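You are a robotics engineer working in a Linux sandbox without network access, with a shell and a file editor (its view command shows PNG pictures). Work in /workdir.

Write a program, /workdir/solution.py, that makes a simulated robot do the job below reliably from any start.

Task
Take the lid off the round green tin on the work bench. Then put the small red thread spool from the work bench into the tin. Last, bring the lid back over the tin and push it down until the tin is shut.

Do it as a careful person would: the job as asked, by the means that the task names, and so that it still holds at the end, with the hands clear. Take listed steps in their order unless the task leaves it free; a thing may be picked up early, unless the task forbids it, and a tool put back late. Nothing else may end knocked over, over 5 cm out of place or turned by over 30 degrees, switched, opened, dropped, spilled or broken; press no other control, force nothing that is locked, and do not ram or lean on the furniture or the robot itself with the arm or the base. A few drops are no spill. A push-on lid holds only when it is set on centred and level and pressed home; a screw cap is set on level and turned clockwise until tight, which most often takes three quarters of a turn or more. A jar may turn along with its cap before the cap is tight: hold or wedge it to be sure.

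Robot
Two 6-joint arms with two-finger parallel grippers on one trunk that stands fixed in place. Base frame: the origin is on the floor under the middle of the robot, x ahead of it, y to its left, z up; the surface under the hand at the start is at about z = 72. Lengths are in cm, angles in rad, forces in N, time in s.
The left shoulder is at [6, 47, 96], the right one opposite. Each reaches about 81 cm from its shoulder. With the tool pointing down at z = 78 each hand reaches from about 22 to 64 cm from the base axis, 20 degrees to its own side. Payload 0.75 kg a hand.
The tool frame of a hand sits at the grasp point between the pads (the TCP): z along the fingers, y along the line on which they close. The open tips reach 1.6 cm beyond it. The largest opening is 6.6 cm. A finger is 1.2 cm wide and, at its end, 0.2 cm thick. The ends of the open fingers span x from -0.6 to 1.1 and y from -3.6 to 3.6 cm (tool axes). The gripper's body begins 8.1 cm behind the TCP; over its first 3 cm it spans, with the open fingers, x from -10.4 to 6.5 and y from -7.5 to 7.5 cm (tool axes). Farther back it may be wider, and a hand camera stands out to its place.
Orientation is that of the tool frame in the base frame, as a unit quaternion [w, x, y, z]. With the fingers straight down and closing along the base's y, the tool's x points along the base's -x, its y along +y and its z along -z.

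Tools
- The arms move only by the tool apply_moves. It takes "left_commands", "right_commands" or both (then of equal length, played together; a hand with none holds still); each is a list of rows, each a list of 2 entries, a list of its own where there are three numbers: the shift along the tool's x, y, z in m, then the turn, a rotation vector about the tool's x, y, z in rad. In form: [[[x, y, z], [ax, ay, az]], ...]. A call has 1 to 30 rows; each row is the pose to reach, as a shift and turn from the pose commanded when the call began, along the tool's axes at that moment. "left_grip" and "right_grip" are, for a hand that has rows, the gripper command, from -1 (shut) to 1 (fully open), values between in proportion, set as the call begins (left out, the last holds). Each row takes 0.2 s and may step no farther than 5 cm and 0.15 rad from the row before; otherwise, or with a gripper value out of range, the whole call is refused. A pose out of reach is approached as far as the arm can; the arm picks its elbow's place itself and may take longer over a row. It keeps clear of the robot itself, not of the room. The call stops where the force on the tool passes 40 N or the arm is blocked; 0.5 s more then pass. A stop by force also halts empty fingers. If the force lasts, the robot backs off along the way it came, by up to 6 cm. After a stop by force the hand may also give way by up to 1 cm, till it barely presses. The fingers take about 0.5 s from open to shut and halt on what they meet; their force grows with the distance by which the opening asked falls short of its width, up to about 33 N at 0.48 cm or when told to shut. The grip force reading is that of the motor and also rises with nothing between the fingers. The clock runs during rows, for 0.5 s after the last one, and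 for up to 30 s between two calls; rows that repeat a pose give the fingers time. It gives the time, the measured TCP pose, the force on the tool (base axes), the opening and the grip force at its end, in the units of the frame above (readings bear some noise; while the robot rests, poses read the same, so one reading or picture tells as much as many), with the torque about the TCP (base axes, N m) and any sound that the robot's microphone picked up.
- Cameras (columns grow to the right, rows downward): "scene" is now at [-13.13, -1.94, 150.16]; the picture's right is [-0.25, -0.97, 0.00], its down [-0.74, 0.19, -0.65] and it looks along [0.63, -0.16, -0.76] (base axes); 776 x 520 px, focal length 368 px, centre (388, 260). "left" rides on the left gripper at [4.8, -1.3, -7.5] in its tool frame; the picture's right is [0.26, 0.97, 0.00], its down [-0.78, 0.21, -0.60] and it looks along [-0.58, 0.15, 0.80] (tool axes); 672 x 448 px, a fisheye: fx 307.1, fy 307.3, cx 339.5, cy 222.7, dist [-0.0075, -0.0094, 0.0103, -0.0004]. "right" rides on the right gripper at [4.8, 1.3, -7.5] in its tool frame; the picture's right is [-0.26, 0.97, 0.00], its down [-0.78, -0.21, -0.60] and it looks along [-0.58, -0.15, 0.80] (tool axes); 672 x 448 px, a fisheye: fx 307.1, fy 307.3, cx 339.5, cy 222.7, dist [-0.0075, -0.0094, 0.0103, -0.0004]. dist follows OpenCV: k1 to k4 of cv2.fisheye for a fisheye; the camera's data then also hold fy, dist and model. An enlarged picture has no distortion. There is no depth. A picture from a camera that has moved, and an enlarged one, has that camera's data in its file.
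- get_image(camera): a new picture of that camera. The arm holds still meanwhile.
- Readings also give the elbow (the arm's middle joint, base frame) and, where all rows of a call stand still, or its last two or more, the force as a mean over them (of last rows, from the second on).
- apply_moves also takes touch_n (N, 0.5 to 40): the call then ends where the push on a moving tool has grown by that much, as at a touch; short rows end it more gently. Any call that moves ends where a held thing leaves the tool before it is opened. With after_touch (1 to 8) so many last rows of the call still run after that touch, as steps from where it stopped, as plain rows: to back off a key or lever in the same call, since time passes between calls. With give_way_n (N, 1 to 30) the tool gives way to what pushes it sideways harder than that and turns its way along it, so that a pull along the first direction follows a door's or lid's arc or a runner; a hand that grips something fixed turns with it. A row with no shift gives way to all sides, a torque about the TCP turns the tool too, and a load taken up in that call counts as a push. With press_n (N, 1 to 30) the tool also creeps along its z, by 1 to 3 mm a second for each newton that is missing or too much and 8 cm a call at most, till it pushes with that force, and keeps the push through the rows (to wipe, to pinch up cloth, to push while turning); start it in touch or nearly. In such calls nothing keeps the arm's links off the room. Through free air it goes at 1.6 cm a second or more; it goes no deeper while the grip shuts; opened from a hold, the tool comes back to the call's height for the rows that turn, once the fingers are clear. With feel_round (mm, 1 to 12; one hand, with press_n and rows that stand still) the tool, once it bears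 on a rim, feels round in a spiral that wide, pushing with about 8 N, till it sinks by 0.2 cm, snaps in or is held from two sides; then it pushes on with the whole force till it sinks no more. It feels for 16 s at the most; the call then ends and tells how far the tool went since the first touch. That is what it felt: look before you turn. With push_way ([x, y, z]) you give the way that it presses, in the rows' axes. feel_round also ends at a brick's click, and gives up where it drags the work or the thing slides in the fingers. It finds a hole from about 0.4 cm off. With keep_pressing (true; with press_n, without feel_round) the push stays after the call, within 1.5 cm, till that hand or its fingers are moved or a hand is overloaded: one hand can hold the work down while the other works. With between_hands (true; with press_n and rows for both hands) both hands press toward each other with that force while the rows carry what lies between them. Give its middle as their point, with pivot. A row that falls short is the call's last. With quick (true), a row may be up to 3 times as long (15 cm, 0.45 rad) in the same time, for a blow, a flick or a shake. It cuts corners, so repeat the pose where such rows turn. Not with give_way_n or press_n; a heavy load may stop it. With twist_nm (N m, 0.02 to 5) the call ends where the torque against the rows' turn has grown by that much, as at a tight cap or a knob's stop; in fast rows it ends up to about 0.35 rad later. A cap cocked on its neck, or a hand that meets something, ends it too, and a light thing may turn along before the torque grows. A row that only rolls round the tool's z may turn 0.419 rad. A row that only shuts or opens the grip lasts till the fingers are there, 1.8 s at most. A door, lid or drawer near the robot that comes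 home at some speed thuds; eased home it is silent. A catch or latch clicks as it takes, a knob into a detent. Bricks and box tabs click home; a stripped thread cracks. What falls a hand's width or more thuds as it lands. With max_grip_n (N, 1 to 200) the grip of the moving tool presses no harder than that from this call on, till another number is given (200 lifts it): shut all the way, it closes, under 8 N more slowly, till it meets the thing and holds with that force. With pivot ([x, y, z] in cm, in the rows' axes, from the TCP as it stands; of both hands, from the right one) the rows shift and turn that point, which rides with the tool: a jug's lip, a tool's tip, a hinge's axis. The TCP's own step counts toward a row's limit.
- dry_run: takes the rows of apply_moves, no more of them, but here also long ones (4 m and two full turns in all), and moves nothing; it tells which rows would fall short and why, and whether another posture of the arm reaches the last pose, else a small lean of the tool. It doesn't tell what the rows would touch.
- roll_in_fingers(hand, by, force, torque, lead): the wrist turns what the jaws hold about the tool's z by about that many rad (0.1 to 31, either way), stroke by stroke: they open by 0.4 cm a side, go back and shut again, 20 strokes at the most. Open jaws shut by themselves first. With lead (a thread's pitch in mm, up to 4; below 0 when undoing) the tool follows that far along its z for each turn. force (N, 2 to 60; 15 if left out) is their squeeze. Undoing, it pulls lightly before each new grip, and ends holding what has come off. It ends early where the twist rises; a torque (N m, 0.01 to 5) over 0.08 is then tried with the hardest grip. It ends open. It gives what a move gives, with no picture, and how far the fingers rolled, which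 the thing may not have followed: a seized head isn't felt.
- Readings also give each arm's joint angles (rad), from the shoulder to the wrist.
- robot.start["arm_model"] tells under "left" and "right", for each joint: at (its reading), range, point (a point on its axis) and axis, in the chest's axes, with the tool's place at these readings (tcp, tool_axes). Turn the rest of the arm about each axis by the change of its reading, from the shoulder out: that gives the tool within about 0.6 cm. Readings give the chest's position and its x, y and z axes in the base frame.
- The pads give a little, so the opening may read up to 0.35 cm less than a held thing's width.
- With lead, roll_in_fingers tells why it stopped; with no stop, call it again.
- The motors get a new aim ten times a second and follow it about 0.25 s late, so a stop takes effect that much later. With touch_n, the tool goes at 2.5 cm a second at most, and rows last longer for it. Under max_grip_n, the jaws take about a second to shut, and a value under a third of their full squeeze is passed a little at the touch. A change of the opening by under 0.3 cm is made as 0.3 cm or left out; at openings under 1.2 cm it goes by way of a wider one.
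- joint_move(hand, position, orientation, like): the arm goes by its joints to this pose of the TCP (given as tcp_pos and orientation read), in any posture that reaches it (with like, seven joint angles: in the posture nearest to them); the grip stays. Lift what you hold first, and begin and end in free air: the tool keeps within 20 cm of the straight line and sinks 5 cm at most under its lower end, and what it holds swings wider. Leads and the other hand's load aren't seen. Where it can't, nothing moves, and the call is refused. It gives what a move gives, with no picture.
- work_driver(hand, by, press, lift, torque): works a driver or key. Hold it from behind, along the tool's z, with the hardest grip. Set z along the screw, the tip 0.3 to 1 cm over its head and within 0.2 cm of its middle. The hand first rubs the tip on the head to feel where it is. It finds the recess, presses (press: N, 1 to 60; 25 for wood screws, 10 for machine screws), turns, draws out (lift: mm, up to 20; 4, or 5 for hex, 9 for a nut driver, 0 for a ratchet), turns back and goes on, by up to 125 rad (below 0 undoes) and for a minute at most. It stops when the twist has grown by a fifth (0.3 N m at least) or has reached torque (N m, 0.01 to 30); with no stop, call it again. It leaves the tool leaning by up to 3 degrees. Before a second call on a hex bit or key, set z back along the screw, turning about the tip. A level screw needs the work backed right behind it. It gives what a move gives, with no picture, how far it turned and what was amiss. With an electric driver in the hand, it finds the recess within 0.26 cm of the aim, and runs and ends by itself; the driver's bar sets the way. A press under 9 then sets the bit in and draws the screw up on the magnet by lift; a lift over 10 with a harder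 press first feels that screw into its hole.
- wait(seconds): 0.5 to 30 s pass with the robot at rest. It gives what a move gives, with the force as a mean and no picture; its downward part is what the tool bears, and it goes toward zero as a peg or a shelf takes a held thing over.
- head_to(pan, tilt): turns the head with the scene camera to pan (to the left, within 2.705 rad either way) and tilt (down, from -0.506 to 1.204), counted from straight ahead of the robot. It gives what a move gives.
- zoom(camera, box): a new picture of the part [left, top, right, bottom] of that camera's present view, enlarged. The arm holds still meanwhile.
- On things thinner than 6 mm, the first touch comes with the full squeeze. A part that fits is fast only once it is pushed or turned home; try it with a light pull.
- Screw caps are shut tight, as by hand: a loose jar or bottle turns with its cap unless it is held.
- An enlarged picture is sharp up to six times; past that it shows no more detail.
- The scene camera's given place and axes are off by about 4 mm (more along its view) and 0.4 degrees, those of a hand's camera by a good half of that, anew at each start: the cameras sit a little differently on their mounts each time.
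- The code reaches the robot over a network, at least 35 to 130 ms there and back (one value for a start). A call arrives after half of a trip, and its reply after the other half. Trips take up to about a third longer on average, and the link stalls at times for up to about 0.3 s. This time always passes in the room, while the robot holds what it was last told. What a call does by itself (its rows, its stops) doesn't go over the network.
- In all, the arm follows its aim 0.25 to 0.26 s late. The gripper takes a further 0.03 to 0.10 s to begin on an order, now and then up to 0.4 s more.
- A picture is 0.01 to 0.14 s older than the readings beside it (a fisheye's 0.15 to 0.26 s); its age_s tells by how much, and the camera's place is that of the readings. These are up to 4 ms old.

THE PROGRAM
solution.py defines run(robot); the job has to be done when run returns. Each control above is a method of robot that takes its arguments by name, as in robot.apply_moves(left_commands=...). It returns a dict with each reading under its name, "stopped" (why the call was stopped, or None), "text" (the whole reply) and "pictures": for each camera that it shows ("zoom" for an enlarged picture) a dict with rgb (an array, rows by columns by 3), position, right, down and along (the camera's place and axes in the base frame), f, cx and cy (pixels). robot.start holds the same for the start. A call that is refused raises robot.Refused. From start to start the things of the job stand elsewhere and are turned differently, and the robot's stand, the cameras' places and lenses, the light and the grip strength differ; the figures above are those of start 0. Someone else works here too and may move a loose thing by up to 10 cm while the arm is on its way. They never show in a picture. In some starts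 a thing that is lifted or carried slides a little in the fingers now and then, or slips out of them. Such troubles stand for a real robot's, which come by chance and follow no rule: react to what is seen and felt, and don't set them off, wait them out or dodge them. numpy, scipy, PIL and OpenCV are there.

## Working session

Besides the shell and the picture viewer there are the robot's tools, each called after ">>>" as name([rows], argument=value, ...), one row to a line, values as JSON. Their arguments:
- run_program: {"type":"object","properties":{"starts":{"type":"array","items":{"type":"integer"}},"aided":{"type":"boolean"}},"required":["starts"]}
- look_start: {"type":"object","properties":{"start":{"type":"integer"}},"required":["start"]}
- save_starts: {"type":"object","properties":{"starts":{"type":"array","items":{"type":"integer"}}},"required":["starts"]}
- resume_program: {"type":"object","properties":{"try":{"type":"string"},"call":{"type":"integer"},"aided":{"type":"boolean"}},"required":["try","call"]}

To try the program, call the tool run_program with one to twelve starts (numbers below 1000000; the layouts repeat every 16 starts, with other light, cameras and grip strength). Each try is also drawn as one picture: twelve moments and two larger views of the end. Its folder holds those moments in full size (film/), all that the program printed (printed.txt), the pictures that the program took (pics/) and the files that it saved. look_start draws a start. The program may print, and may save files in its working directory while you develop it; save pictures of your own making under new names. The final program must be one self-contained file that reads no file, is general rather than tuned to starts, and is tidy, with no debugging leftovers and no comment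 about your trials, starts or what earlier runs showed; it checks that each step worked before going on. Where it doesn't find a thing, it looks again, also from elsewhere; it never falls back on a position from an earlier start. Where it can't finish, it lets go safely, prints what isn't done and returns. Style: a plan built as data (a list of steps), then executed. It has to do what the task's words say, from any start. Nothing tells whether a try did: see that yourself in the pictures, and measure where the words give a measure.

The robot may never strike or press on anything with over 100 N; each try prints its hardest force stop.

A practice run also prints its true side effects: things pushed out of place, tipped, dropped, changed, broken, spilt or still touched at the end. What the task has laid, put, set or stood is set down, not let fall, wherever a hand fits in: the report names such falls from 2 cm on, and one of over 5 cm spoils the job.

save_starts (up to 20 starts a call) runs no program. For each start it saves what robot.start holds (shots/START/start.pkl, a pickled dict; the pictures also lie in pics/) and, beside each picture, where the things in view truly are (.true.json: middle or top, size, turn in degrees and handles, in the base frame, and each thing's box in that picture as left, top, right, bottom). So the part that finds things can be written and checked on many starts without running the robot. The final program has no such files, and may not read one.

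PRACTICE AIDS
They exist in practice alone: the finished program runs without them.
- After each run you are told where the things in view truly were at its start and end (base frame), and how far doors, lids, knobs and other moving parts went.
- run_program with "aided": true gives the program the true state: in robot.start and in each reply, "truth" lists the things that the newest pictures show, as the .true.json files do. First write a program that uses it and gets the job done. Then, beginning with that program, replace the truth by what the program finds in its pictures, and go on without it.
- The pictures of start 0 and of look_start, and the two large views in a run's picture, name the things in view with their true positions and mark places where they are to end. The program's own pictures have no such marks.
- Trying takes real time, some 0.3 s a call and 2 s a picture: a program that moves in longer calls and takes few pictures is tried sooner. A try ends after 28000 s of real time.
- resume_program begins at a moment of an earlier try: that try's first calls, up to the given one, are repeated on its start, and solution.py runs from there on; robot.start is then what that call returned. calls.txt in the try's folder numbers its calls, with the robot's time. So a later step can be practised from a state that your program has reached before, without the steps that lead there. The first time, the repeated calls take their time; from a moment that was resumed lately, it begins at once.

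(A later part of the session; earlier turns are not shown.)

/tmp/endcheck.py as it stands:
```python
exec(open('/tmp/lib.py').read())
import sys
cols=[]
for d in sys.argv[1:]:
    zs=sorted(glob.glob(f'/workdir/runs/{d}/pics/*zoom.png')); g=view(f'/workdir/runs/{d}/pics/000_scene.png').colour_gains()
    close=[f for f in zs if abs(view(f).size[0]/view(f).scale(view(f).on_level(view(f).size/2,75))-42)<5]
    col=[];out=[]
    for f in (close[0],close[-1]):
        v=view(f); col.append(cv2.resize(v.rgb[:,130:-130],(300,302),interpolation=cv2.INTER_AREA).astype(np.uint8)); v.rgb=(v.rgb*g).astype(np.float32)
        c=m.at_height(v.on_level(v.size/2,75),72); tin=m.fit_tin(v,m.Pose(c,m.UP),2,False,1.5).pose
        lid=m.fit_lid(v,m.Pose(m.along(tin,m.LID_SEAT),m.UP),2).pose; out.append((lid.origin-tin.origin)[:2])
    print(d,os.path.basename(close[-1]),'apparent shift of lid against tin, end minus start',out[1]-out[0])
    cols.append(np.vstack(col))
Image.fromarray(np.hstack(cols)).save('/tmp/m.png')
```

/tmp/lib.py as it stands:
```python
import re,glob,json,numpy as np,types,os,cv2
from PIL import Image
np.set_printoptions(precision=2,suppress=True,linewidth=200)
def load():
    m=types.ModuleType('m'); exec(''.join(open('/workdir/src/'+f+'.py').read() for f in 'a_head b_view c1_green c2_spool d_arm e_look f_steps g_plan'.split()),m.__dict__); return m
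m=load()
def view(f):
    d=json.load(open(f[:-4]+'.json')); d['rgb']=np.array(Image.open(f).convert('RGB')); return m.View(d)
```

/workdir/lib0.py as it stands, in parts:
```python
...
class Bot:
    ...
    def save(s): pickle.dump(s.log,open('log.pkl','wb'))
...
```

View /tmp/m.png

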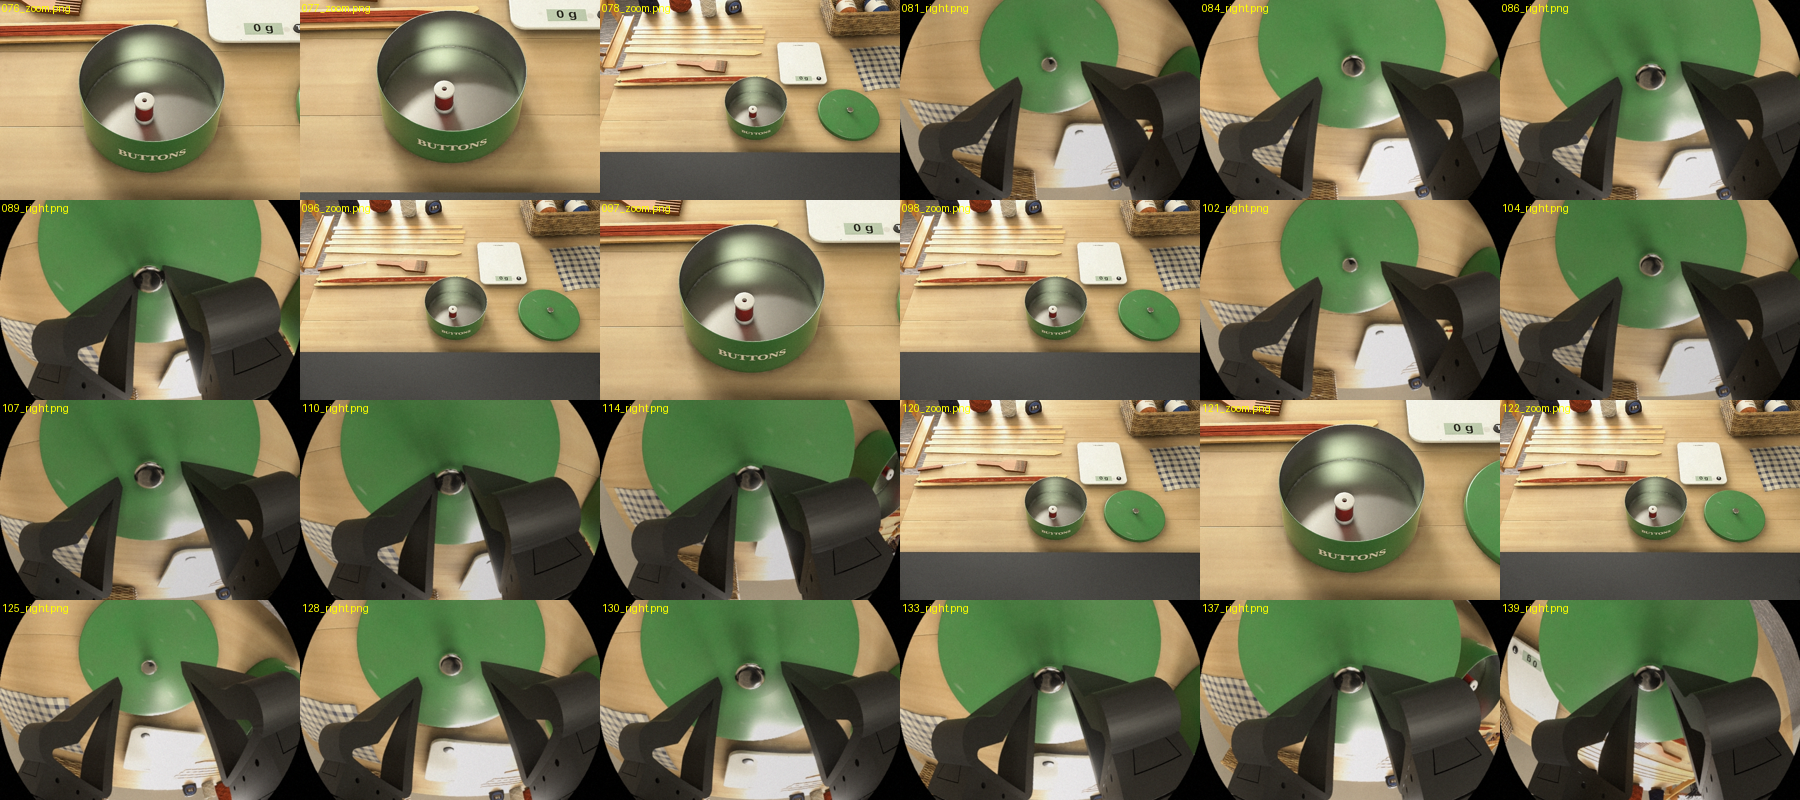

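>>> run_program(starts=[10007,24593,77778,131075,200004,333333,456790,512008,654329,700010,888891,999996])

```text
start 10007: the program ran to its end; ended at 207 s after 156 calls; force stops 0; side effects: none; picture: runs/039_start10007/film.png
truly, at the start (base frame, cm): biscuit tin middle [46.3, -7.1, 76.2], turned -91.0 degrees; thread spool middle [36.6, 19.6, 74.1], turned 5.0 degrees; lid middle [46.3, -7.1, 80.8], turned -91.0 degrees; kitchen scale tare button middle [60.2, -30.9, 73.9], slid to -0.0 (shut 0.0, open 0.2)
truly, at the end (base frame, cm): biscuit tin middle [46.2, -7.2, 76.2], turned -91.0 degrees; thread spool middle [46.0, -7.6, 74.5], turned -16.0 degrees; lid middle [46.2, -7.2, 80.8], turned -90.0 degrees; kitchen scale tare button middle [60.2, -30.9, 73.9], slid to -0.0 (shut 0.0, open 0.2)
truly, parts that move: kitchen scale tare button slides from 0 (shut) to 2 (open) mm: -0 at the start, -0 to -0 on the way, -0 at the end; top left pedestal drawer slides from 0 (shut) to 425 (open) mm: 0 at the start, 0 to 0 on the way, 0 at the end; second left pedestal drawer slides from 0 (shut) to 425 (open) mm: 0 at the start, 0 to 0 on the way, 0 at the end; top right pedestal drawer slides from 0 (shut) to 425 (open) mm: 0 at the start, 0 to 0 on the way, 0 at the end; second right pedestal drawer slides from 0 (shut) to 425 (open) mm: 0 at the start, 0 to 0 on the way, 0 at the end
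Trying to put the spool into the tin: the spool has moved.
Done: the spool is in the tin and the tin is shut.

start 24593: the program ran to its end; ended at 201 s after 158 calls; force stops 0; side effects: none; picture: runs/039_start24593/film.png
truly, at the start (base frame, cm): biscuit tin middle [46.4, -10.2, 76.2], turned -83.0 degrees; thread spool middle [46.2, 10.1, 74.1], turned 159.0 degrees; lid middle [46.4, -10.2, 80.8], turned -83.0 degrees
truly, at the end (base frame, cm): biscuit tin middle [46.3, -10.3, 76.2], turned -83.0 degrees; thread spool middle [45.6, -10.5, 74.5], turned 139.0 degrees; lid middle [46.3, -10.3, 80.8], turned -84.0 degrees
truly, parts that move: kitchen scale tare button slides from 0 (shut) to 2 (open) mm: -0 at the start, -0 to -0 on the way, -0 at the end; top left pedestal drawer slides from 0 (shut) to 425 (open) mm: 0 at the start, 0 to 0 on the way, 0 at the end; top right pedestal drawer slides from 0 (shut) to 425 (open) mm: 0 at the start, 0 to 0 on the way, 0 at the end; second right pedestal drawer slides from 0 (shut) to 425 (open) mm: 0 at the start, 0 to 0 on the way, 0 at the end; second left pedestal drawer slides from 0 (shut) to 425 (open) mm: 0 at the start, 0 to 0 on the way, 0 at the end
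Trying to put the spool into the tin: the spool has moved.
Trying to shut the tin: the hand's camera does not show the lid.
Done: the spool is in the tin and the tin is shut.

start 77778: the program ran to its end; ended at 137 s after 113 calls; force stops 0; side effects: none; picture: runs/039_start77778/film.png
truly, at the start (base frame, cm): biscuit tin middle [39.5, -7.7, 76.2], turned -94.0 degrees; thread spool middle [27.9, 10.6, 74.1], turned -32.0 degrees; lid middle [39.5, -7.7, 80.8], turned -94.0 degrees; long wound shuttle middle [55.5, 14.4, 72.7], turned -92.0 degrees; weaving comb middle [63.4, 11.1, 72.5], turned -101.0 degrees; kitchen scale tare button middle [52.3, -32.0, 73.9], slid to -0.0 (shut 0.0, open 0.2)
truly, at the end (base frame, cm): biscuit tin middle [39.6, -7.6, 76.2], turned -93.0 degrees; thread spool middle [39.4, -8.2, 74.5], turned -56.0 degrees; kitchen scale tare button middle [52.3, -32.0, 73.9], slid to -0.0 (shut 0.0, open 0.2); lid middle [39.6, -7.6, 80.8], turned -93.0 degrees
truly, parts that move: kitchen scale tare button slides from 0 (shut) to 2 (open) mm: -0 at the start, -0 to -0 on the way, -0 at the end; top left pedestal drawer slides from 0 (shut) to 425 (open) mm: 0 at the start, 0 to 0 on the way, 0 at the end
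Trying to shut the tin: the lid slipped out of the fingers.
Done: the spool is in the tin and the tin is shut.

start 131075: the program ran to its end; ended at 129 s after 108 calls; force stops 0; side effects: none; picture: runs/039_start131075/film.png
truly, at the start (base frame, cm): biscuit tin middle [43.5, -0.8, 76.2], turned -84.0 degrees; thread spool middle [45.8, 16.1, 74.1], turned 55.0 degrees; lid middle [43.5, -0.8, 80.8], turned -84.0 degrees; long wound shuttle middle [55.3, 23.6, 72.7], turned -82.0 degrees
truly, at the end (base frame, cm): biscuit tin middle [43.5, -0.8, 76.2], turned -83.0 degrees; thread spool middle [42.7, -0.5, 74.5], turned 23.0 degrees; long wound shuttle middle [55.3, 23.6, 72.7], turned -82.0 degrees
truly, parts that move: kitchen scale tare button slides from 0 (shut) to 2 (open) mm: -0 at the start, -0 to -0 on the way, -0 at the end; top left pedestal drawer slides from 0 (shut) to 425 (open) mm: 0 at the start, 0 to 0 on the way, 0 at the end; second left pedestal drawer slides from 0 (shut) to 425 (open) mm: 0 at the start, 0 to 0 on the way, 0 at the end; top right pedestal drawer slides from 0 (shut) to 425 (open) mm: 0 at the start, 0 to 0 on the way, 0 at the end; second right pedestal drawer slides from 0 (shut) to 425 (open) mm: 0 at the start, 0 to 0 on the way, 0 at the end
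Trying to put the spool into the tin: the spool has moved.
Done: the spool is in the tin and the tin is shut.

start 200004: the program ran to its end; ended at 132 s after 110 calls; force stops 0; side effects: none; picture: runs/039_start200004/film.png
truly, at the start (base frame, cm): biscuit tin middle [40.8, -3.4, 76.2], turned -85.0 degrees; thread spool middle [38.0, 33.0, 74.1], turned 18.0 degrees; lid middle [40.8, -3.4, 80.8], turned -85.0 degrees; long wound shuttle middle [53.4, 20.7, 72.7], turned -84.0 degrees; threading hook middle [59.3, 41.1, 72.4], turned -73.0 degrees; kitchen scale tare button middle [57.1, -25.7, 73.9], slid to -0.0 (shut 0.0, open 0.2); weaving comb middle [61.8, 18.7, 72.5], turned -92.0 degrees; pick-up stick middle [69.0, 23.4, 72.2], turned -87.0 degrees; kitchen scale middle [65.2, -19.5, 72.9], turned -85.0 degrees
truly, at the end (base frame, cm): biscuit tin middle [40.9, -3.5, 76.2], turned -85.0 degrees; thread spool middle [40.7, -2.8, 74.5], turned -16.0 degrees; kitchen scale tare button middle [57.1, -25.7, 73.9], slid to -0.0 (shut 0.0, open 0.2); long wound shuttle middle [53.4, 20.7, 72.7], turned -84.0 degrees; lid middle [40.9, -3.5, 80.8], turned -86.0 degrees; threading hook middle [59.3, 41.1, 72.4], turned -73.0 degrees
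truly, parts that move: kitchen scale tare button slides from 0 (shut) to 2 (open) mm: -0 at the start, -0 to -0 on the way, -0 at the end; top left pedestal drawer slides from 0 (shut) to 425 (open) mm: 0 at the start, 0 to 0 on the way, 0 at the end; top right pedestal drawer slides from 0 (shut) to 425 (open) mm: 0 at the start, 0 to 0 on the way, 0 at the end; second right pedestal drawer slides from 0 (shut) to 425 (open) mm: 0 at the start, 0 to 0 on the way, 0 at the end
Trying to put the spool into the tin: the hand's camera does not show the spool.
Done: the spool is in the tin and the tin is shut.

start 333333: the program ran to its end; ended at 130 s after 103 calls; force stops 0; side effects: none; picture: runs/039_start333333/film.png
truly, at the start (base frame, cm): biscuit tin middle [40.8, -3.9, 76.2], turned -87.0 degrees; thread spool middle [46.3, 19.4, 74.1], turned 44.0 degrees; lid middle [40.8, -3.9, 80.8], turned -87.0 degrees; kitchen scale tare button middle [56.5, -26.5, 73.9], slid to -0.0 (shut 0.0, open 0.2); long wound shuttle middle [53.9, 19.9, 72.7], turned -85.0 degrees; kitchen scale middle [64.8, -20.5, 72.9], turned -87.0 degrees
truly, at the end (base frame, cm): biscuit tin middle [40.7, -3.9, 76.2], turned -87.0 degrees; thread spool middle [34.6, -5.3, 74.5], turned 27.0 degrees; kitchen scale tare button middle [56.5, -26.5, 73.9], slid to -0.0 (shut 0.0, open 0.2); lid middle [40.7, -3.9, 80.8], turned -84.0 degrees; threading hook middle [60.2, 40.2, 72.4], turned -75.0 degrees; long wound shuttle middle [53.9, 19.9, 72.7], turned -85.0 degrees
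truly, parts that move: kitchen scale tare button slides from 0 (shut) to 2 (open) mm: -0 at the start, -0 to -0 on the way, -0 at the end; top left pedestal drawer slides from 0 (shut) to 425 (open) mm: 0 at the start, 0 to 0 on the way, 0 at the end; top right pedestal drawer slides from 0 (shut) to 425 (open) mm: 0 at the start, 0 to 0 on the way, 0 at the end; second right pedestal drawer slides from 0 (shut) to 425 (open) mm: 0 at the start, 0 to 0 on the way, 0 at the end
Done: the spool is in the tin and the tin is shut.

start 456790: the program ran to its end; ended at 124 s after 107 calls; force stops 0; side effects: none; picture: runs/039_start456790/film.png
truly, at the start (base frame, cm): biscuit tin middle [39.5, -7.4, 76.2], turned -87.0 degrees; thread spool middle [35.7, 19.2, 74.1], turned 26.0 degrees; lid middle [39.5, -7.4, 80.8], turned -87.0 degrees; kitchen scale tare button middle [55.0, -30.2, 73.9], slid to -0.0 (shut 0.0, open 0.2); long wound shuttle middle [52.9, 16.3, 72.7], turned -86.0 degrees
truly, at the end (base frame, cm): biscuit tin middle [39.5, -7.4, 76.2], turned -87.0 degrees; thread spool middle [37.5, -4.4, 74.5], turned 19.0 degrees; lid middle [39.5, -7.4, 80.8], turned -86.0 degrees; kitchen scale tare button middle [55.0, -30.2, 73.9], slid to -0.0 (shut 0.0, open 0.2); threading hook middle [59.5, 36.5, 72.4], turned -75.0 degrees
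truly, parts that move: kitchen scale tare button slides from 0 (shut) to 2 (open) mm: -0 at the start, -0 to -0 on the way, -0 at the end; top right pedestal drawer slides from 0 (shut) to 425 (open) mm: 0 at the start, 0 to 0 on the way, 0 at the end
Trying to put the spool into the tin: the hand's camera does not show the spool.
Done: the spool is in the tin and the tin is shut.

start 512008: the program ran to its end; ended at 128 s after 109 calls; force stops 0; side effects: none; picture: runs/039_start512008/film.png
truly, at the start (base frame, cm): biscuit tin middle [41.9, -11.7, 76.2], turned -92.0 degrees; thread spool middle [34.6, 12.2, 74.1], turned -22.0 degrees; lid middle [41.9, -11.7, 80.8], turned -92.0 degrees; long wound shuttle middle [57.3, 10.7, 72.7], turned -91.0 degrees; weaving comb middle [65.3, 7.6, 72.5], turned -99.0 degrees
truly, at the end (base frame, cm): biscuit tin middle [41.9, -11.6, 76.2], turned -92.0 degrees; thread spool middle [41.7, -12.0, 74.5], turned -38.0 degrees; lid middle [41.9, -11.6, 80.8], turned -92.0 degrees; kitchen scale tare button middle [55.3, -35.8, 73.9], slid to -0.0 (shut 0.0, open 0.2)
truly, parts that move: kitchen scale tare button slides from 0 (shut) to 2 (open) mm: -0 at the start, -0 to -0 on the way, -0 at the end; top left pedestal drawer slides from 0 (shut) to 425 (open) mm: 0 at the start, 0 to 0 on the way, 0 at the end; second left pedestal drawer slides from 0 (shut) to 425 (open) mm: 0 at the start, 0 to 0 on the way, 0 at the end; top right pedestal drawer slides from 0 (shut) to 425 (open) mm: 0 at the start, 0 to 0 on the way, 0 at the end
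Trying to put the spool into the tin: the spool has moved.
Done: the spool is in the tin and the tin is shut.

start 654329: the program ran to its end; ended at 119 s after 99 calls; force stops 0; side effects: none; picture: runs/039_start654329/film.png
truly, at the start (base frame, cm): biscuit tin middle [40.9, -0.8, 76.2], turned -87.0 degrees; thread spool middle [29.8, 16.4, 74.1], turned 155.0 degrees; lid middle [40.9, -0.8, 80.8], turned -87.0 degrees; long wound shuttle middle [54.3, 22.8, 72.7], turned -86.0 degrees; weaving comb middle [62.6, 20.5, 72.5], turned -94.0 degrees
truly, at the end (base frame, cm): biscuit tin middle [40.7, -1.0, 76.2], turned -87.0 degrees; thread spool middle [39.7, -0.1, 74.5], turned 155.0 degrees; long wound shuttle middle [54.3, 22.8, 72.7], turned -86.0 degrees; kitchen scale tare button middle [56.4, -23.6, 73.9], slid to -0.0 (shut 0.0, open 0.2)
truly, parts that move: kitchen scale tare button slides from 0 (shut) to 2 (open) mm: -0 at the start, -0 to -0 on the way, -0 at the end; top left pedestal drawer slides from 0 (shut) to 425 (open) mm: 0 at the start, 0 to 0 on the way, 0 at the end; top right pedestal drawer slides from 0 (shut) to 425 (open) mm: 0 at the start, 0 to 0 on the way, 0 at the end; second right pedestal drawer slides from 0 (shut) to 425 (open) mm: 0 at the start, 0 to 0 on the way, 0 at the end
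Done: the spool is in the tin and the tin is shut.

start 700010: the program ran to its end; ended at 154 s after 123 calls; force stops 0; side effects: none; picture: runs/039_start700010/film.png
truly, at the start (base frame, cm): biscuit tin middle [45.5, -10.1, 76.2], turned -89.0 degrees; thread spool middle [35.8, 15.0, 74.1], turned -117.0 degrees; lid middle [45.5, -10.1, 80.8], turned -89.0 degrees; long wound shuttle middle [59.4, 13.2, 72.7], turned -87.0 degrees
truly, at the end (base frame, cm): biscuit tin middle [45.3, -10.4, 76.2], turned -89.0 degrees; thread spool middle [45.4, -10.7, 74.5], turned -146.0 degrees; lid middle [45.3, -10.4, 80.8], turned -90.0 degrees; kitchen scale tare button middle [60.4, -33.3, 73.9], slid to -0.0 (shut 0.0, open 0.2)
truly, parts that move: kitchen scale tare button slides from 0 (shut) to 2 (open) mm: -0 at the start, -0 to -0 on the way, -0 at the end; top left pedestal drawer slides from 0 (shut) to 425 (open) mm: 0 at the start, 0 to 0 on the way, 0 at the end; second left pedestal drawer slides from 0 (shut) to 425 (open) mm: 0 at the start, 0 to 0 on the way, 0 at the end; top right pedestal drawer slides from 0 (shut) to 425 (open) mm: 0 at the start, 0 to 0 on the way, 0 at the end; second right pedestal drawer slides from 0 (shut) to 425 (open) mm: 0 at the start, 0 to 0 on the way, 0 at the end
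Done: the spool is in the tin and the tin is shut.

start 888891: the program ran to its end; ended at 121 s after 101 calls; force stops 0; side effects: none; picture: runs/039_start888891/film.png
truly, at the start (base frame, cm): biscuit tin middle [37.1, -1.8, 76.2], turned -90.0 degrees; thread spool middle [30.0, 12.2, 74.1], turned 120.0 degrees; lid middle [37.1, -1.8, 80.8], turned -90.0 degrees; kitchen scale tare button middle [51.6, -25.2, 73.9], slid to -0.0 (shut 0.0, open 0.2); long wound shuttle middle [51.4, 21.3, 72.7], turned -88.0 degrees; kitchen scale middle [60.2, -19.6, 72.9], turned -90.0 degrees; weaving comb middle [59.6, 18.6, 72.5], turned -97.0 degrees
truly, at the end (base frame, cm): biscuit tin middle [36.9, -1.7, 76.2], turned -90.0 degrees; thread spool middle [36.1, -1.4, 74.5], turned 118.0 degrees; kitchen scale tare button middle [51.6, -25.2, 73.9], slid to -0.0 (shut 0.0, open 0.2); long wound shuttle middle [51.4, 21.3, 72.7], turned -88.0 degrees; threading hook middle [58.8, 41.3, 72.4], turned -78.0 degrees; lid middle [36.9, -1.7, 80.8], turned -89.0 degrees
truly, parts that move: kitchen scale tare button slides from 0 (shut) to 2 (open) mm: -0 at the start, -0 to -0 on the way, -0 at the end
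Done: the spool is in the tin and the tin is shut.

start 999996: the program ran to its end; ended at 151 s after 121 calls; force stops 0; side effects: none; picture: runs/039_start999996/film.png
truly, at the start (base frame, cm): biscuit tin middle [41.6, -6.5, 76.2], turned -94.0 degrees; thread spool middle [44.8, 22.0, 74.1], turned -17.0 degrees; lid middle [41.6, -6.5, 80.8], turned -94.0 degrees; kitchen scale tare button middle [54.2, -31.1, 73.9], slid to -0.0 (shut 0.0, open 0.2); kitchen scale middle [63.2, -26.2, 72.9], turned -94.0 degrees; long wound shuttle middle [57.8, 15.3, 72.7], turned -93.0 degrees
truly, at the end (base frame, cm): biscuit tin middle [41.5, -6.6, 76.2], turned -94.0 degrees; thread spool middle [41.4, -6.8, 74.5], turned -55.0 degrees; kitchen scale tare button middle [54.2, -31.1, 73.9], slid to -0.0 (shut 0.0, open 0.2); lid middle [41.5, -6.6, 80.8], turned -96.0 degrees
truly, parts that move: kitchen scale tare button slides from 0 (shut) to 2 (open) mm: -0 at the start, -0 to -0 on the way, -0 at the end; top left pedestal drawer slides from 0 (shut) to 425 (open) mm: 0 at the start, 0 to 0 on the way, 0 at the end; second left pedestal drawer slides from 0 (shut) to 425 (open) mm: 0 at the start, 0 to 0 on the way, 0 at the end
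Done: the spool is in the tin and the tin is shut.
```

>>> run_program(starts=[1213,1422,1631,1840,2049,2258,2467,2676,2885,3094,3303,3512])

```text
start 1213: the program ran to its end; ended at 122 s after 99 calls; force stops 0; side effects: none; picture: runs/040_start1213/film.png
truly, at the start (base frame, cm): biscuit tin middle [40.1, -6.5, 76.2], turned -95.0 degrees; thread spool middle [42.6, 9.5, 74.1], turned -115.0 degrees; lid middle [40.1, -6.5, 80.8], turned -95.0 degrees; kitchen scale tare button middle [52.5, -31.1, 73.9], slid to -0.0 (shut 0.0, open 0.2); kitchen scale middle [61.6, -26.3, 72.9], turned -95.0 degrees; long wound shuttle middle [56.4, 15.3, 72.7], turned -93.0 degrees; weaving comb middle [64.3, 11.9, 72.5], turned -102.0 degrees
truly, at the end (base frame, cm): biscuit tin middle [40.1, -6.4, 76.2], turned -95.0 degrees; thread spool middle [39.7, -5.3, 74.5], turned -128.0 degrees; kitchen scale tare button middle [52.5, -31.1, 73.9], slid to -0.0 (shut 0.0, open 0.2); lid middle [40.1, -6.4, 80.8], turned -94.0 degrees
truly, parts that move: kitchen scale tare button slides from 0 (shut) to 2 (open) mm: -0 at the start, -0 to -0 on the way, -0 at the end; top left pedestal drawer slides from 0 (shut) to 425 (open) mm: 0 at the start, 0 to 0 on the way, 0 at the end
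Done: the spool is in the tin and the tin is shut.

start 1422: the program ran to its end; ended at 156 s after 124 calls; force stops 0; side effects: none; picture: runs/040_start1422/film.png
truly, at the start (base frame, cm): biscuit tin middle [46.5, -7.9, 76.2], turned -84.0 degrees; thread spool middle [46.0, 16.6, 74.1], turned 153.0 degrees; lid middle [46.5, -7.9, 80.8], turned -84.0 degrees; long wound shuttle middle [58.5, 16.5, 72.7], turned -82.0 degrees
truly, at the end (base frame, cm): biscuit tin middle [46.4, -8.0, 76.2], turned -84.0 degrees; thread spool middle [46.0, -8.0, 74.5], turned 135.0 degrees; lid middle [46.4, -8.0, 80.8], turned -83.0 degrees
truly, parts that move: kitchen scale tare button slides from 0 (shut) to 2 (open) mm: -0 at the start, -0 to -0 on the way, -0 at the end; top left pedestal drawer slides from 0 (shut) to 425 (open) mm: 0 at the start, 0 to 0 on the way, 0 at the end; top right pedestal drawer slides from 0 (shut) to 425 (open) mm: 0 at the start, 0 to 0 on the way, 0 at the end; second right pedestal drawer slides from 0 (shut) to 425 (open) mm: 0 at the start, 0 to 0 on the way, 0 at the end; second left pedestal drawer slides from 0 (shut) to 425 (open) mm: 0 at the start, 0 to 0 on the way, 0 at the end
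Done: the spool is in the tin and the tin is shut.

start 1631: the program ran to its end; ended at 123 s after 97 calls; force stops 0; side effects: none; picture: runs/040_start1631/film.png
truly, at the start (base frame, cm): biscuit tin middle [38.6, -4.3, 76.2], turned -89.0 degrees; thread spool middle [29.2, 20.4, 74.1], turned 28.0 degrees; lid middle [38.6, -4.3, 80.8], turned -89.0 degrees; kitchen scale tare button middle [53.6, -27.4, 73.9], slid to -0.0 (shut 0.0, open 0.2); kitchen scale middle [62.0, -21.7, 72.9], turned -89.0 degrees; long wound shuttle middle [52.5, 19.1, 72.7], turned -87.0 degrees
truly, at the end (base frame, cm): biscuit tin middle [38.5, -4.3, 76.2], turned -89.0 degrees; thread spool middle [38.2, -3.3, 74.5], turned 18.0 degrees; kitchen scale tare button middle [53.6, -27.4, 73.9], slid to -0.0 (shut 0.0, open 0.2); lid middle [38.5, -4.3, 80.8], turned -89.0 degrees; threading hook middle [59.5, 39.2, 72.4], turned -77.0 degrees; long wound shuttle middle [52.5, 19.1, 72.7], turned -87.0 degrees
truly, parts that move: kitchen scale tare button slides from 0 (shut) to 2 (open) mm: -0 at the start, -0 to -0 on the way, -0 at the end
Done: the spool is in the tin and the tin is shut.

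start 1840: the program ran to its end; ended at 131 s after 108 calls; force stops 0; side effects: none; picture: runs/040_start1840/film.png
truly, at the start (base frame, cm): biscuit tin middle [38.2, 0.7, 76.2], turned -90.0 degrees; thread spool middle [46.4, 23.2, 74.1], turned 87.0 degrees; lid middle [38.2, 0.7, 80.8], turned -90.0 degrees; long wound shuttle middle [52.5, 23.8, 72.7], turned -88.0 degrees; kitchen scale tare button middle [52.7, -22.7, 73.9], slid to -0.0 (shut 0.0, open 0.2); weaving comb middle [60.7, 21.1, 72.5], turned -97.0 degrees; kitchen scale middle [61.3, -17.1, 72.9], turned -90.0 degrees; pick-up stick middle [68.2, 25.3, 72.2], turned -92.0 degrees
truly, at the end (base frame, cm): biscuit tin middle [38.2, 0.8, 76.2], turned -89.0 degrees; thread spool middle [37.3, 1.7, 74.5], turned 55.0 degrees; kitchen scale tare button middle [52.7, -22.7, 73.9], slid to -0.0 (shut 0.0, open 0.2); long wound shuttle middle [52.5, 23.8, 72.7], turned -88.0 degrees; threading hook middle [59.9, 43.7, 72.4], turned -78.0 degrees
truly, parts that move: kitchen scale tare button slides from 0 (shut) to 2 (open) mm: -0 at the start, -0 to -0 on the way, -0 at the end
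Trying to put the spool into the tin: the spool has moved.
Done: the spool is in the tin and the tin is shut.

start 2049: the program ran to its end; ended at 147 s after 118 calls; force stops 0; side effects: none; picture: runs/040_start2049/film.png
truly, at the start (base frame, cm): biscuit tin middle [46.4, -10.2, 76.2], turned -83.0 degrees; thread spool middle [46.2, 10.1, 74.1], turned 159.0 degrees; lid middle [46.4, -10.2, 80.8], turned -83.0 degrees; long wound shuttle middle [58.0, 14.4, 72.7], turned -82.0 degrees; kitchen scale tare button middle [63.5, -31.8, 73.9], slid to -0.0 (shut 0.0, open 0.2); weaving comb middle [66.4, 12.7, 72.5], turned -90.0 degrees
truly, at the end (base frame, cm): biscuit tin middle [46.3, -10.3, 76.2], turned -83.0 degrees; thread spool middle [46.0, -10.4, 74.5], turned 128.0 degrees; lid middle [46.3, -10.3, 80.8], turned -82.0 degrees
truly, parts that move: kitchen scale tare button slides from 0 (shut) to 2 (open) mm: -0 at the start, -0 to -0 on the way, -0 at the end; top left pedestal drawer slides from 0 (shut) to 425 (open) mm: 0 at the start, 0 to 0 on the way, 0 at the end; top right pedestal drawer slides from 0 (shut) to 425 (open) mm: 0 at the start, 0 to 0 on the way, 0 at the end; second right pedestal drawer slides from 0 (shut) to 425 (open) mm: 0 at the start, 0 to 0 on the way, 0 at the end; second left pedestal drawer slides from 0 (shut) to 425 (open) mm: 0 at the start, 0 to 0 on the way, 0 at the end
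Done: the spool is in the tin and the tin is shut.

start 2258: the program ran to its end; ended at 120 s after 98 calls; force stops 0; side effects: none; picture: runs/040_start2258/film.png
truly, at the start (base frame, cm): biscuit tin middle [39.5, -7.7, 76.2], turned -94.0 degrees; thread spool middle [27.9, 10.6, 74.1], turned -32.0 degrees; lid middle [39.5, -7.7, 80.8], turned -94.0 degrees; long wound shuttle middle [55.5, 14.4, 72.7], turned -92.0 degrees; weaving comb middle [63.4, 11.1, 72.5], turned -101.0 degrees
truly, at the end (base frame, cm): biscuit tin middle [39.7, -7.4, 76.2], turned -94.0 degrees; thread spool middle [39.7, -7.8, 74.5], turned -56.0 degrees; kitchen scale tare button middle [52.3, -32.0, 73.9], slid to -0.0 (shut 0.0, open 0.2); lid middle [39.7, -7.4, 80.8], turned -91.0 degrees
truly, parts that move: kitchen scale tare button slides from 0 (shut) to 2 (open) mm: -0 at the start, -0 to -0 on the way, -0 at the end; top left pedestal drawer slides from 0 (shut) to 425 (open) mm: 0 at the start, 0 to 0 on the way, 0 at the end
Done: the spool is in the tin and the tin is shut.

start 2467: the program ran to its end; ended at 131 s after 104 calls; force stops 0; side effects: none; picture: runs/040_start2467/film.png
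truly, at the start (base frame, cm): biscuit tin middle [43.5, -0.8, 76.2], turned -84.0 degrees; thread spool middle [45.8, 16.1, 74.1], turned 55.0 degrees; lid middle [43.5, -0.8, 80.8], turned -84.0 degrees; long wound shuttle middle [55.3, 23.6, 72.7], turned -82.0 degrees; weaving comb middle [63.7, 21.9, 72.5], turned -91.0 degrees; kitchen scale tare button middle [60.4, -22.6, 73.9], slid to -0.0 (shut 0.0, open 0.2)
truly, at the end (base frame, cm): biscuit tin middle [43.3, -1.0, 76.2], turned -83.0 degrees; thread spool middle [42.7, -0.4, 74.5], turned 42.0 degrees; long wound shuttle middle [55.3, 23.6, 72.7], turned -82.0 degrees
truly, parts that move: kitchen scale tare button slides from 0 (shut) to 2 (open) mm: -0 at the start, -0 to -0 on the way, -0 at the end; top left pedestal drawer slides from 0 (shut) to 425 (open) mm: 0 at the start, 0 to 0 on the way, 0 at the end; second left pedestal drawer slides from 0 (shut) to 425 (open) mm: 0 at the start, 0 to 0 on the way, 0 at the end; top right pedestal drawer slides from 0 (shut) to 425 (open) mm: 0 at the start, 0 to 0 on the way, 0 at the end; second right pedestal drawer slides from 0 (shut) to 425 (open) mm: 0 at the start, 0 to 0 on the way, 0 at the end
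Done: the spool is in the tin and the tin is shut.

start 2676: the program ran to its end; ended at 128 s after 102 calls; force stops 0; side effects: none; picture: runs/040_start2676/film.png
truly, at the start (base frame, cm): biscuit tin middle [40.8, -3.4, 76.2], turned -85.0 degrees; thread spool middle [38.0, 33.0, 74.1], turned 18.0 degrees; lid middle [40.8, -3.4, 80.8], turned -85.0 degrees; long wound shuttle middle [53.4, 20.7, 72.7], turned -84.0 degrees; weaving comb middle [61.8, 18.6, 72.5], turned -92.0 degrees; threading hook middle [59.3, 41.1, 72.4], turned -73.0 degrees
truly, at the end (base frame, cm): biscuit tin middle [40.9, -3.4, 76.2], turned -86.0 degrees; thread spool middle [40.6, -2.8, 74.5], turned -12.0 degrees; kitchen scale tare button middle [57.1, -25.7, 73.9], slid to -0.0 (shut 0.0, open 0.2); long wound shuttle middle [53.4, 20.7, 72.7], turned -84.0 degrees; threading hook middle [59.3, 41.1, 72.4], turned -73.0 degrees; lid middle [40.9, -3.4, 80.8], turned -87.0 degrees
truly, parts that move: kitchen scale tare button slides from 0 (shut) to 2 (open) mm: -0 at the start, -0 to -0 on the way, -0 at the end; top left pedestal drawer slides from 0 (shut) to 425 (open) mm: 0 at the start, 0 to 0 on the way, 0 at the end; top right pedestal drawer slides from 0 (shut) to 425 (open) mm: 0 at the start, 0 to 0 on the way, 0 at the end; second right pedestal drawer slides from 0 (shut) to 425 (open) mm: 0 at the start, 0 to 0 on the way, 0 at the end
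Done: the spool is in the tin and the tin is shut.

start 2885: the program ran to its end; ended at 121 s after 98 calls; force stops 0; side effects: none; picture: runs/040_start2885/film.png
truly, at the start (base frame, cm): biscuit tin middle [40.8, -3.9, 76.2], turned -87.0 degrees; thread spool middle [46.3, 19.4, 74.1], turned 44.0 degrees; lid middle [40.8, -3.9, 80.8], turned -87.0 degrees; long wound shuttle middle [53.9, 19.9, 72.7], turned -85.0 degrees
truly, at the end (base frame, cm): biscuit tin middle [40.8, -4.0, 76.2], turned -87.0 degrees; thread spool middle [40.3, -3.6, 74.5], turned 22.0 degrees; kitchen scale tare button middle [56.5, -26.5, 73.9], slid to -0.0 (shut 0.0, open 0.2); lid middle [40.8, -4.0, 80.8], turned -87.0 degrees; threading hook middle [60.3, 40.2, 72.4], turned -75.0 degrees; long wound shuttle middle [53.9, 19.9, 72.7], turned -85.0 degrees
truly, parts that move: kitchen scale tare button slides from 0 (shut) to 2 (open) mm: -0 at the start, -0 to -0 on the way, -0 at the end; top left pedestal drawer slides from 0 (shut) to 425 (open) mm: 0 at the start, 0 to 0 on the way, 0 at the end; top right pedestal drawer slides from 0 (shut) to 425 (open) mm: 0 at the start, 0 to 0 on the way, 0 at the end; second right pedestal drawer slides from 0 (shut) to 425 (open) mm: 0 at the start, 0 to 0 on the way, 0 at the end
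Done: the spool is in the tin and the tin is shut.

start 3094: the program ran to its end; ended at 124 s after 96 calls; force stops 0; side effects: none; picture: runs/040_start3094/film.png
truly, at the start (base frame, cm): biscuit tin middle [39.5, -7.4, 76.2], turned -87.0 degrees; thread spool middle [35.7, 19.2, 74.1], turned 26.0 degrees; lid middle [39.5, -7.4, 80.8], turned -87.0 degrees; long wound shuttle middle [52.9, 16.3, 72.7], turned -86.0 degrees
truly, at the end (base frame, cm): biscuit tin middle [39.4, -7.4, 76.2], turned -87.0 degrees; thread spool middle [38.7, -6.5, 74.5], turned 10.0 degrees; lid middle [39.4, -7.4, 80.8], turned -86.0 degrees; kitchen scale tare button middle [55.0, -30.2, 73.9], slid to -0.0 (shut 0.0, open 0.2); threading hook middle [59.4, 36.5, 72.4], turned -75.0 degrees
truly, parts that move: kitchen scale tare button slides from 0 (shut) to 2 (open) mm: -0 at the start, -0 to -0 on the way, -0 at the end; top right pedestal drawer slides from 0 (shut) to 425 (open) mm: 0 at the start, 0 to 0 on the way, 0 at the end
Done: the spool is in the tin and the tin is shut.

start 3303: the program ran to its end; ended at 148 s after 120 calls; force stops 0; side effects: none; picture: runs/040_start3303/film.png
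truly, at the start (base frame, cm): biscuit tin middle [46.4, -7.1, 76.2], turned -91.0 degrees; thread spool middle [36.6, 19.6, 74.1], turned 5.0 degrees; lid middle [46.4, -7.1, 80.8], turned -91.0 degrees; kitchen scale tare button middle [60.2, -30.9, 73.9], slid to -0.0 (shut 0.0, open 0.2); long wound shuttle middle [61.4, 15.6, 72.7], turned -90.0 degrees; kitchen scale middle [68.9, -25.6, 72.9], turned -91.0 degrees
truly, at the end (base frame, cm): biscuit tin middle [46.2, -7.3, 76.2], turned -91.0 degrees; thread spool middle [45.9, -7.4, 74.5], turned 10.0 degrees; lid middle [46.2, -7.3, 80.8], turned -92.0 degrees; kitchen scale tare button middle [60.2, -30.9, 73.9], slid to -0.0 (shut 0.0, open 0.2)
truly, parts that move: kitchen scale tare button slides from 0 (shut) to 2 (open) mm: -0 at the start, -0 to -0 on the way, -0 at the end; top left pedestal drawer slides from 0 (shut) to 425 (open) mm: 0 at the start, 0 to 0 on the way, 0 at the end; second left pedestal drawer slides from 0 (shut) to 425 (open) mm: 0 at the start, 0 to 0 on the way, 0 at the end; top right pedestal drawer slides from 0 (shut) to 425 (open) mm: 0 at the start, 0 to 0 on the way, 0 at the end; second right pedestal drawer slides from 0 (shut) to 425 (open) mm: 0 at the start, 0 to 0 on the way, 0 at the end
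Done: the spool is in the tin and the tin is shut.

start 3512: the program ran to its end; ended at 172 s after 136 calls; force stops 0; side effects: none; picture: runs/040_start3512/film.png
truly, at the start (base frame, cm): biscuit tin middle [41.9, -11.7, 76.2], turned -92.0 degrees; thread spool middle [34.6, 12.2, 74.1], turned -22.0 degrees; lid middle [41.9, -11.7, 80.8], turned -92.0 degrees; long wound shuttle middle [57.3, 10.7, 72.7], turned -91.0 degrees; weaving comb middle [65.3, 7.7, 72.5], turned -99.0 degrees; kitchen scale tare button middle [55.3, -35.7, 73.9], slid to -0.0 (shut 0.0, open 0.2)
truly, at the end (base frame, cm): biscuit tin middle [42.0, -11.6, 76.2], turned -92.0 degrees; thread spool middle [41.5, -12.2, 74.5], turned -38.0 degrees; lid middle [42.0, -11.6, 80.8], turned -92.0 degrees; kitchen scale tare button middle [55.3, -35.7, 73.9], slid to -0.0 (shut 0.0, open 0.2)
truly, parts that move: kitchen scale tare button slides from 0 (shut) to 2 (open) mm: -0 at the start, -0 to -0 on the way, -0 at the end; top left pedestal drawer slides from 0 (shut) to 425 (open) mm: 0 at the start, 0 to 0 on the way, 0 at the end; top right pedestal drawer slides from 0 (shut) to 425 (open) mm: 0 at the start, 0 to 0 on the way, 0 at the end; second left pedestal drawer slides from 0 (shut) to 425 (open) mm: 0 at the start, 0 to 0 on the way, 0 at the end
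Trying to put the spool into the tin: the spool has moved.
Done: the spool is in the tin and the tin is shut.
```

```bash
cd /workdir/runs; python3 /tmp/endcheck.py 039_start131075 039_start654329 040_start1840 040_start2467; ls 039_start10007/pics | grep -v json | sed 's/.png//' | tr '\n' ' '; python3 - <<'E'
import glob
from PIL import Image, ImageDraw
fs=sorted(glob.glob('039_start24593/pics/*.png'))[-24:]
M=Image.new('RGB',(6*300,4*200))
for i,f in enumerate(fs):
    im=Image.open(f).convert('RGB').resize((300,200)); ImageDraw.Draw(im).text((2,2),f.split('/')[-1],fill=(255,255,0)); M.paste(im,((i%6)*300,(i//6)*200))
M.save('/tmp/m.png')
E
```

```text
039_start131075 128_zoom.png apparent shift of lid against tin, end minus start [-0. -0.]
039_start654329 117_zoom.png apparent shift of lid against tin, end minus start [ 0. -0.]
040_start1840 128_zoom.png apparent shift of lid against tin, end minus start [ 0. -0.]
040_start2467 124_zoom.png apparent shift of lid against tin, end minus start [0.   0.01]
000_left 000_right 000_scene 005_scene 006_zoom 007_zoom 008_zoom 009_zoom 013_right 015_right 017_right 021_right 022_zoom 026_right 027_zoom 029_right 042_zoom 043_zoom 044_zoom 045_zoom 046_zoom 050_left 052_left 054_left 070_zoom 071_zoom 075_right 077_right 081_zoom 082_zoom 083_zoom 084_zoom 085_zoom 086_zoom 090_left 092_left 094_left 113_zoom 114_zoom 118_right 120_right 122_right 127_zoom 128_right 130_zoom 131_right 142_zoom 143_zoom 144_zoom 148_right 150_right 152_right 155_right 159_right 161_right 162_zoom 181_zoom 182_zoom 183_zoom 
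```

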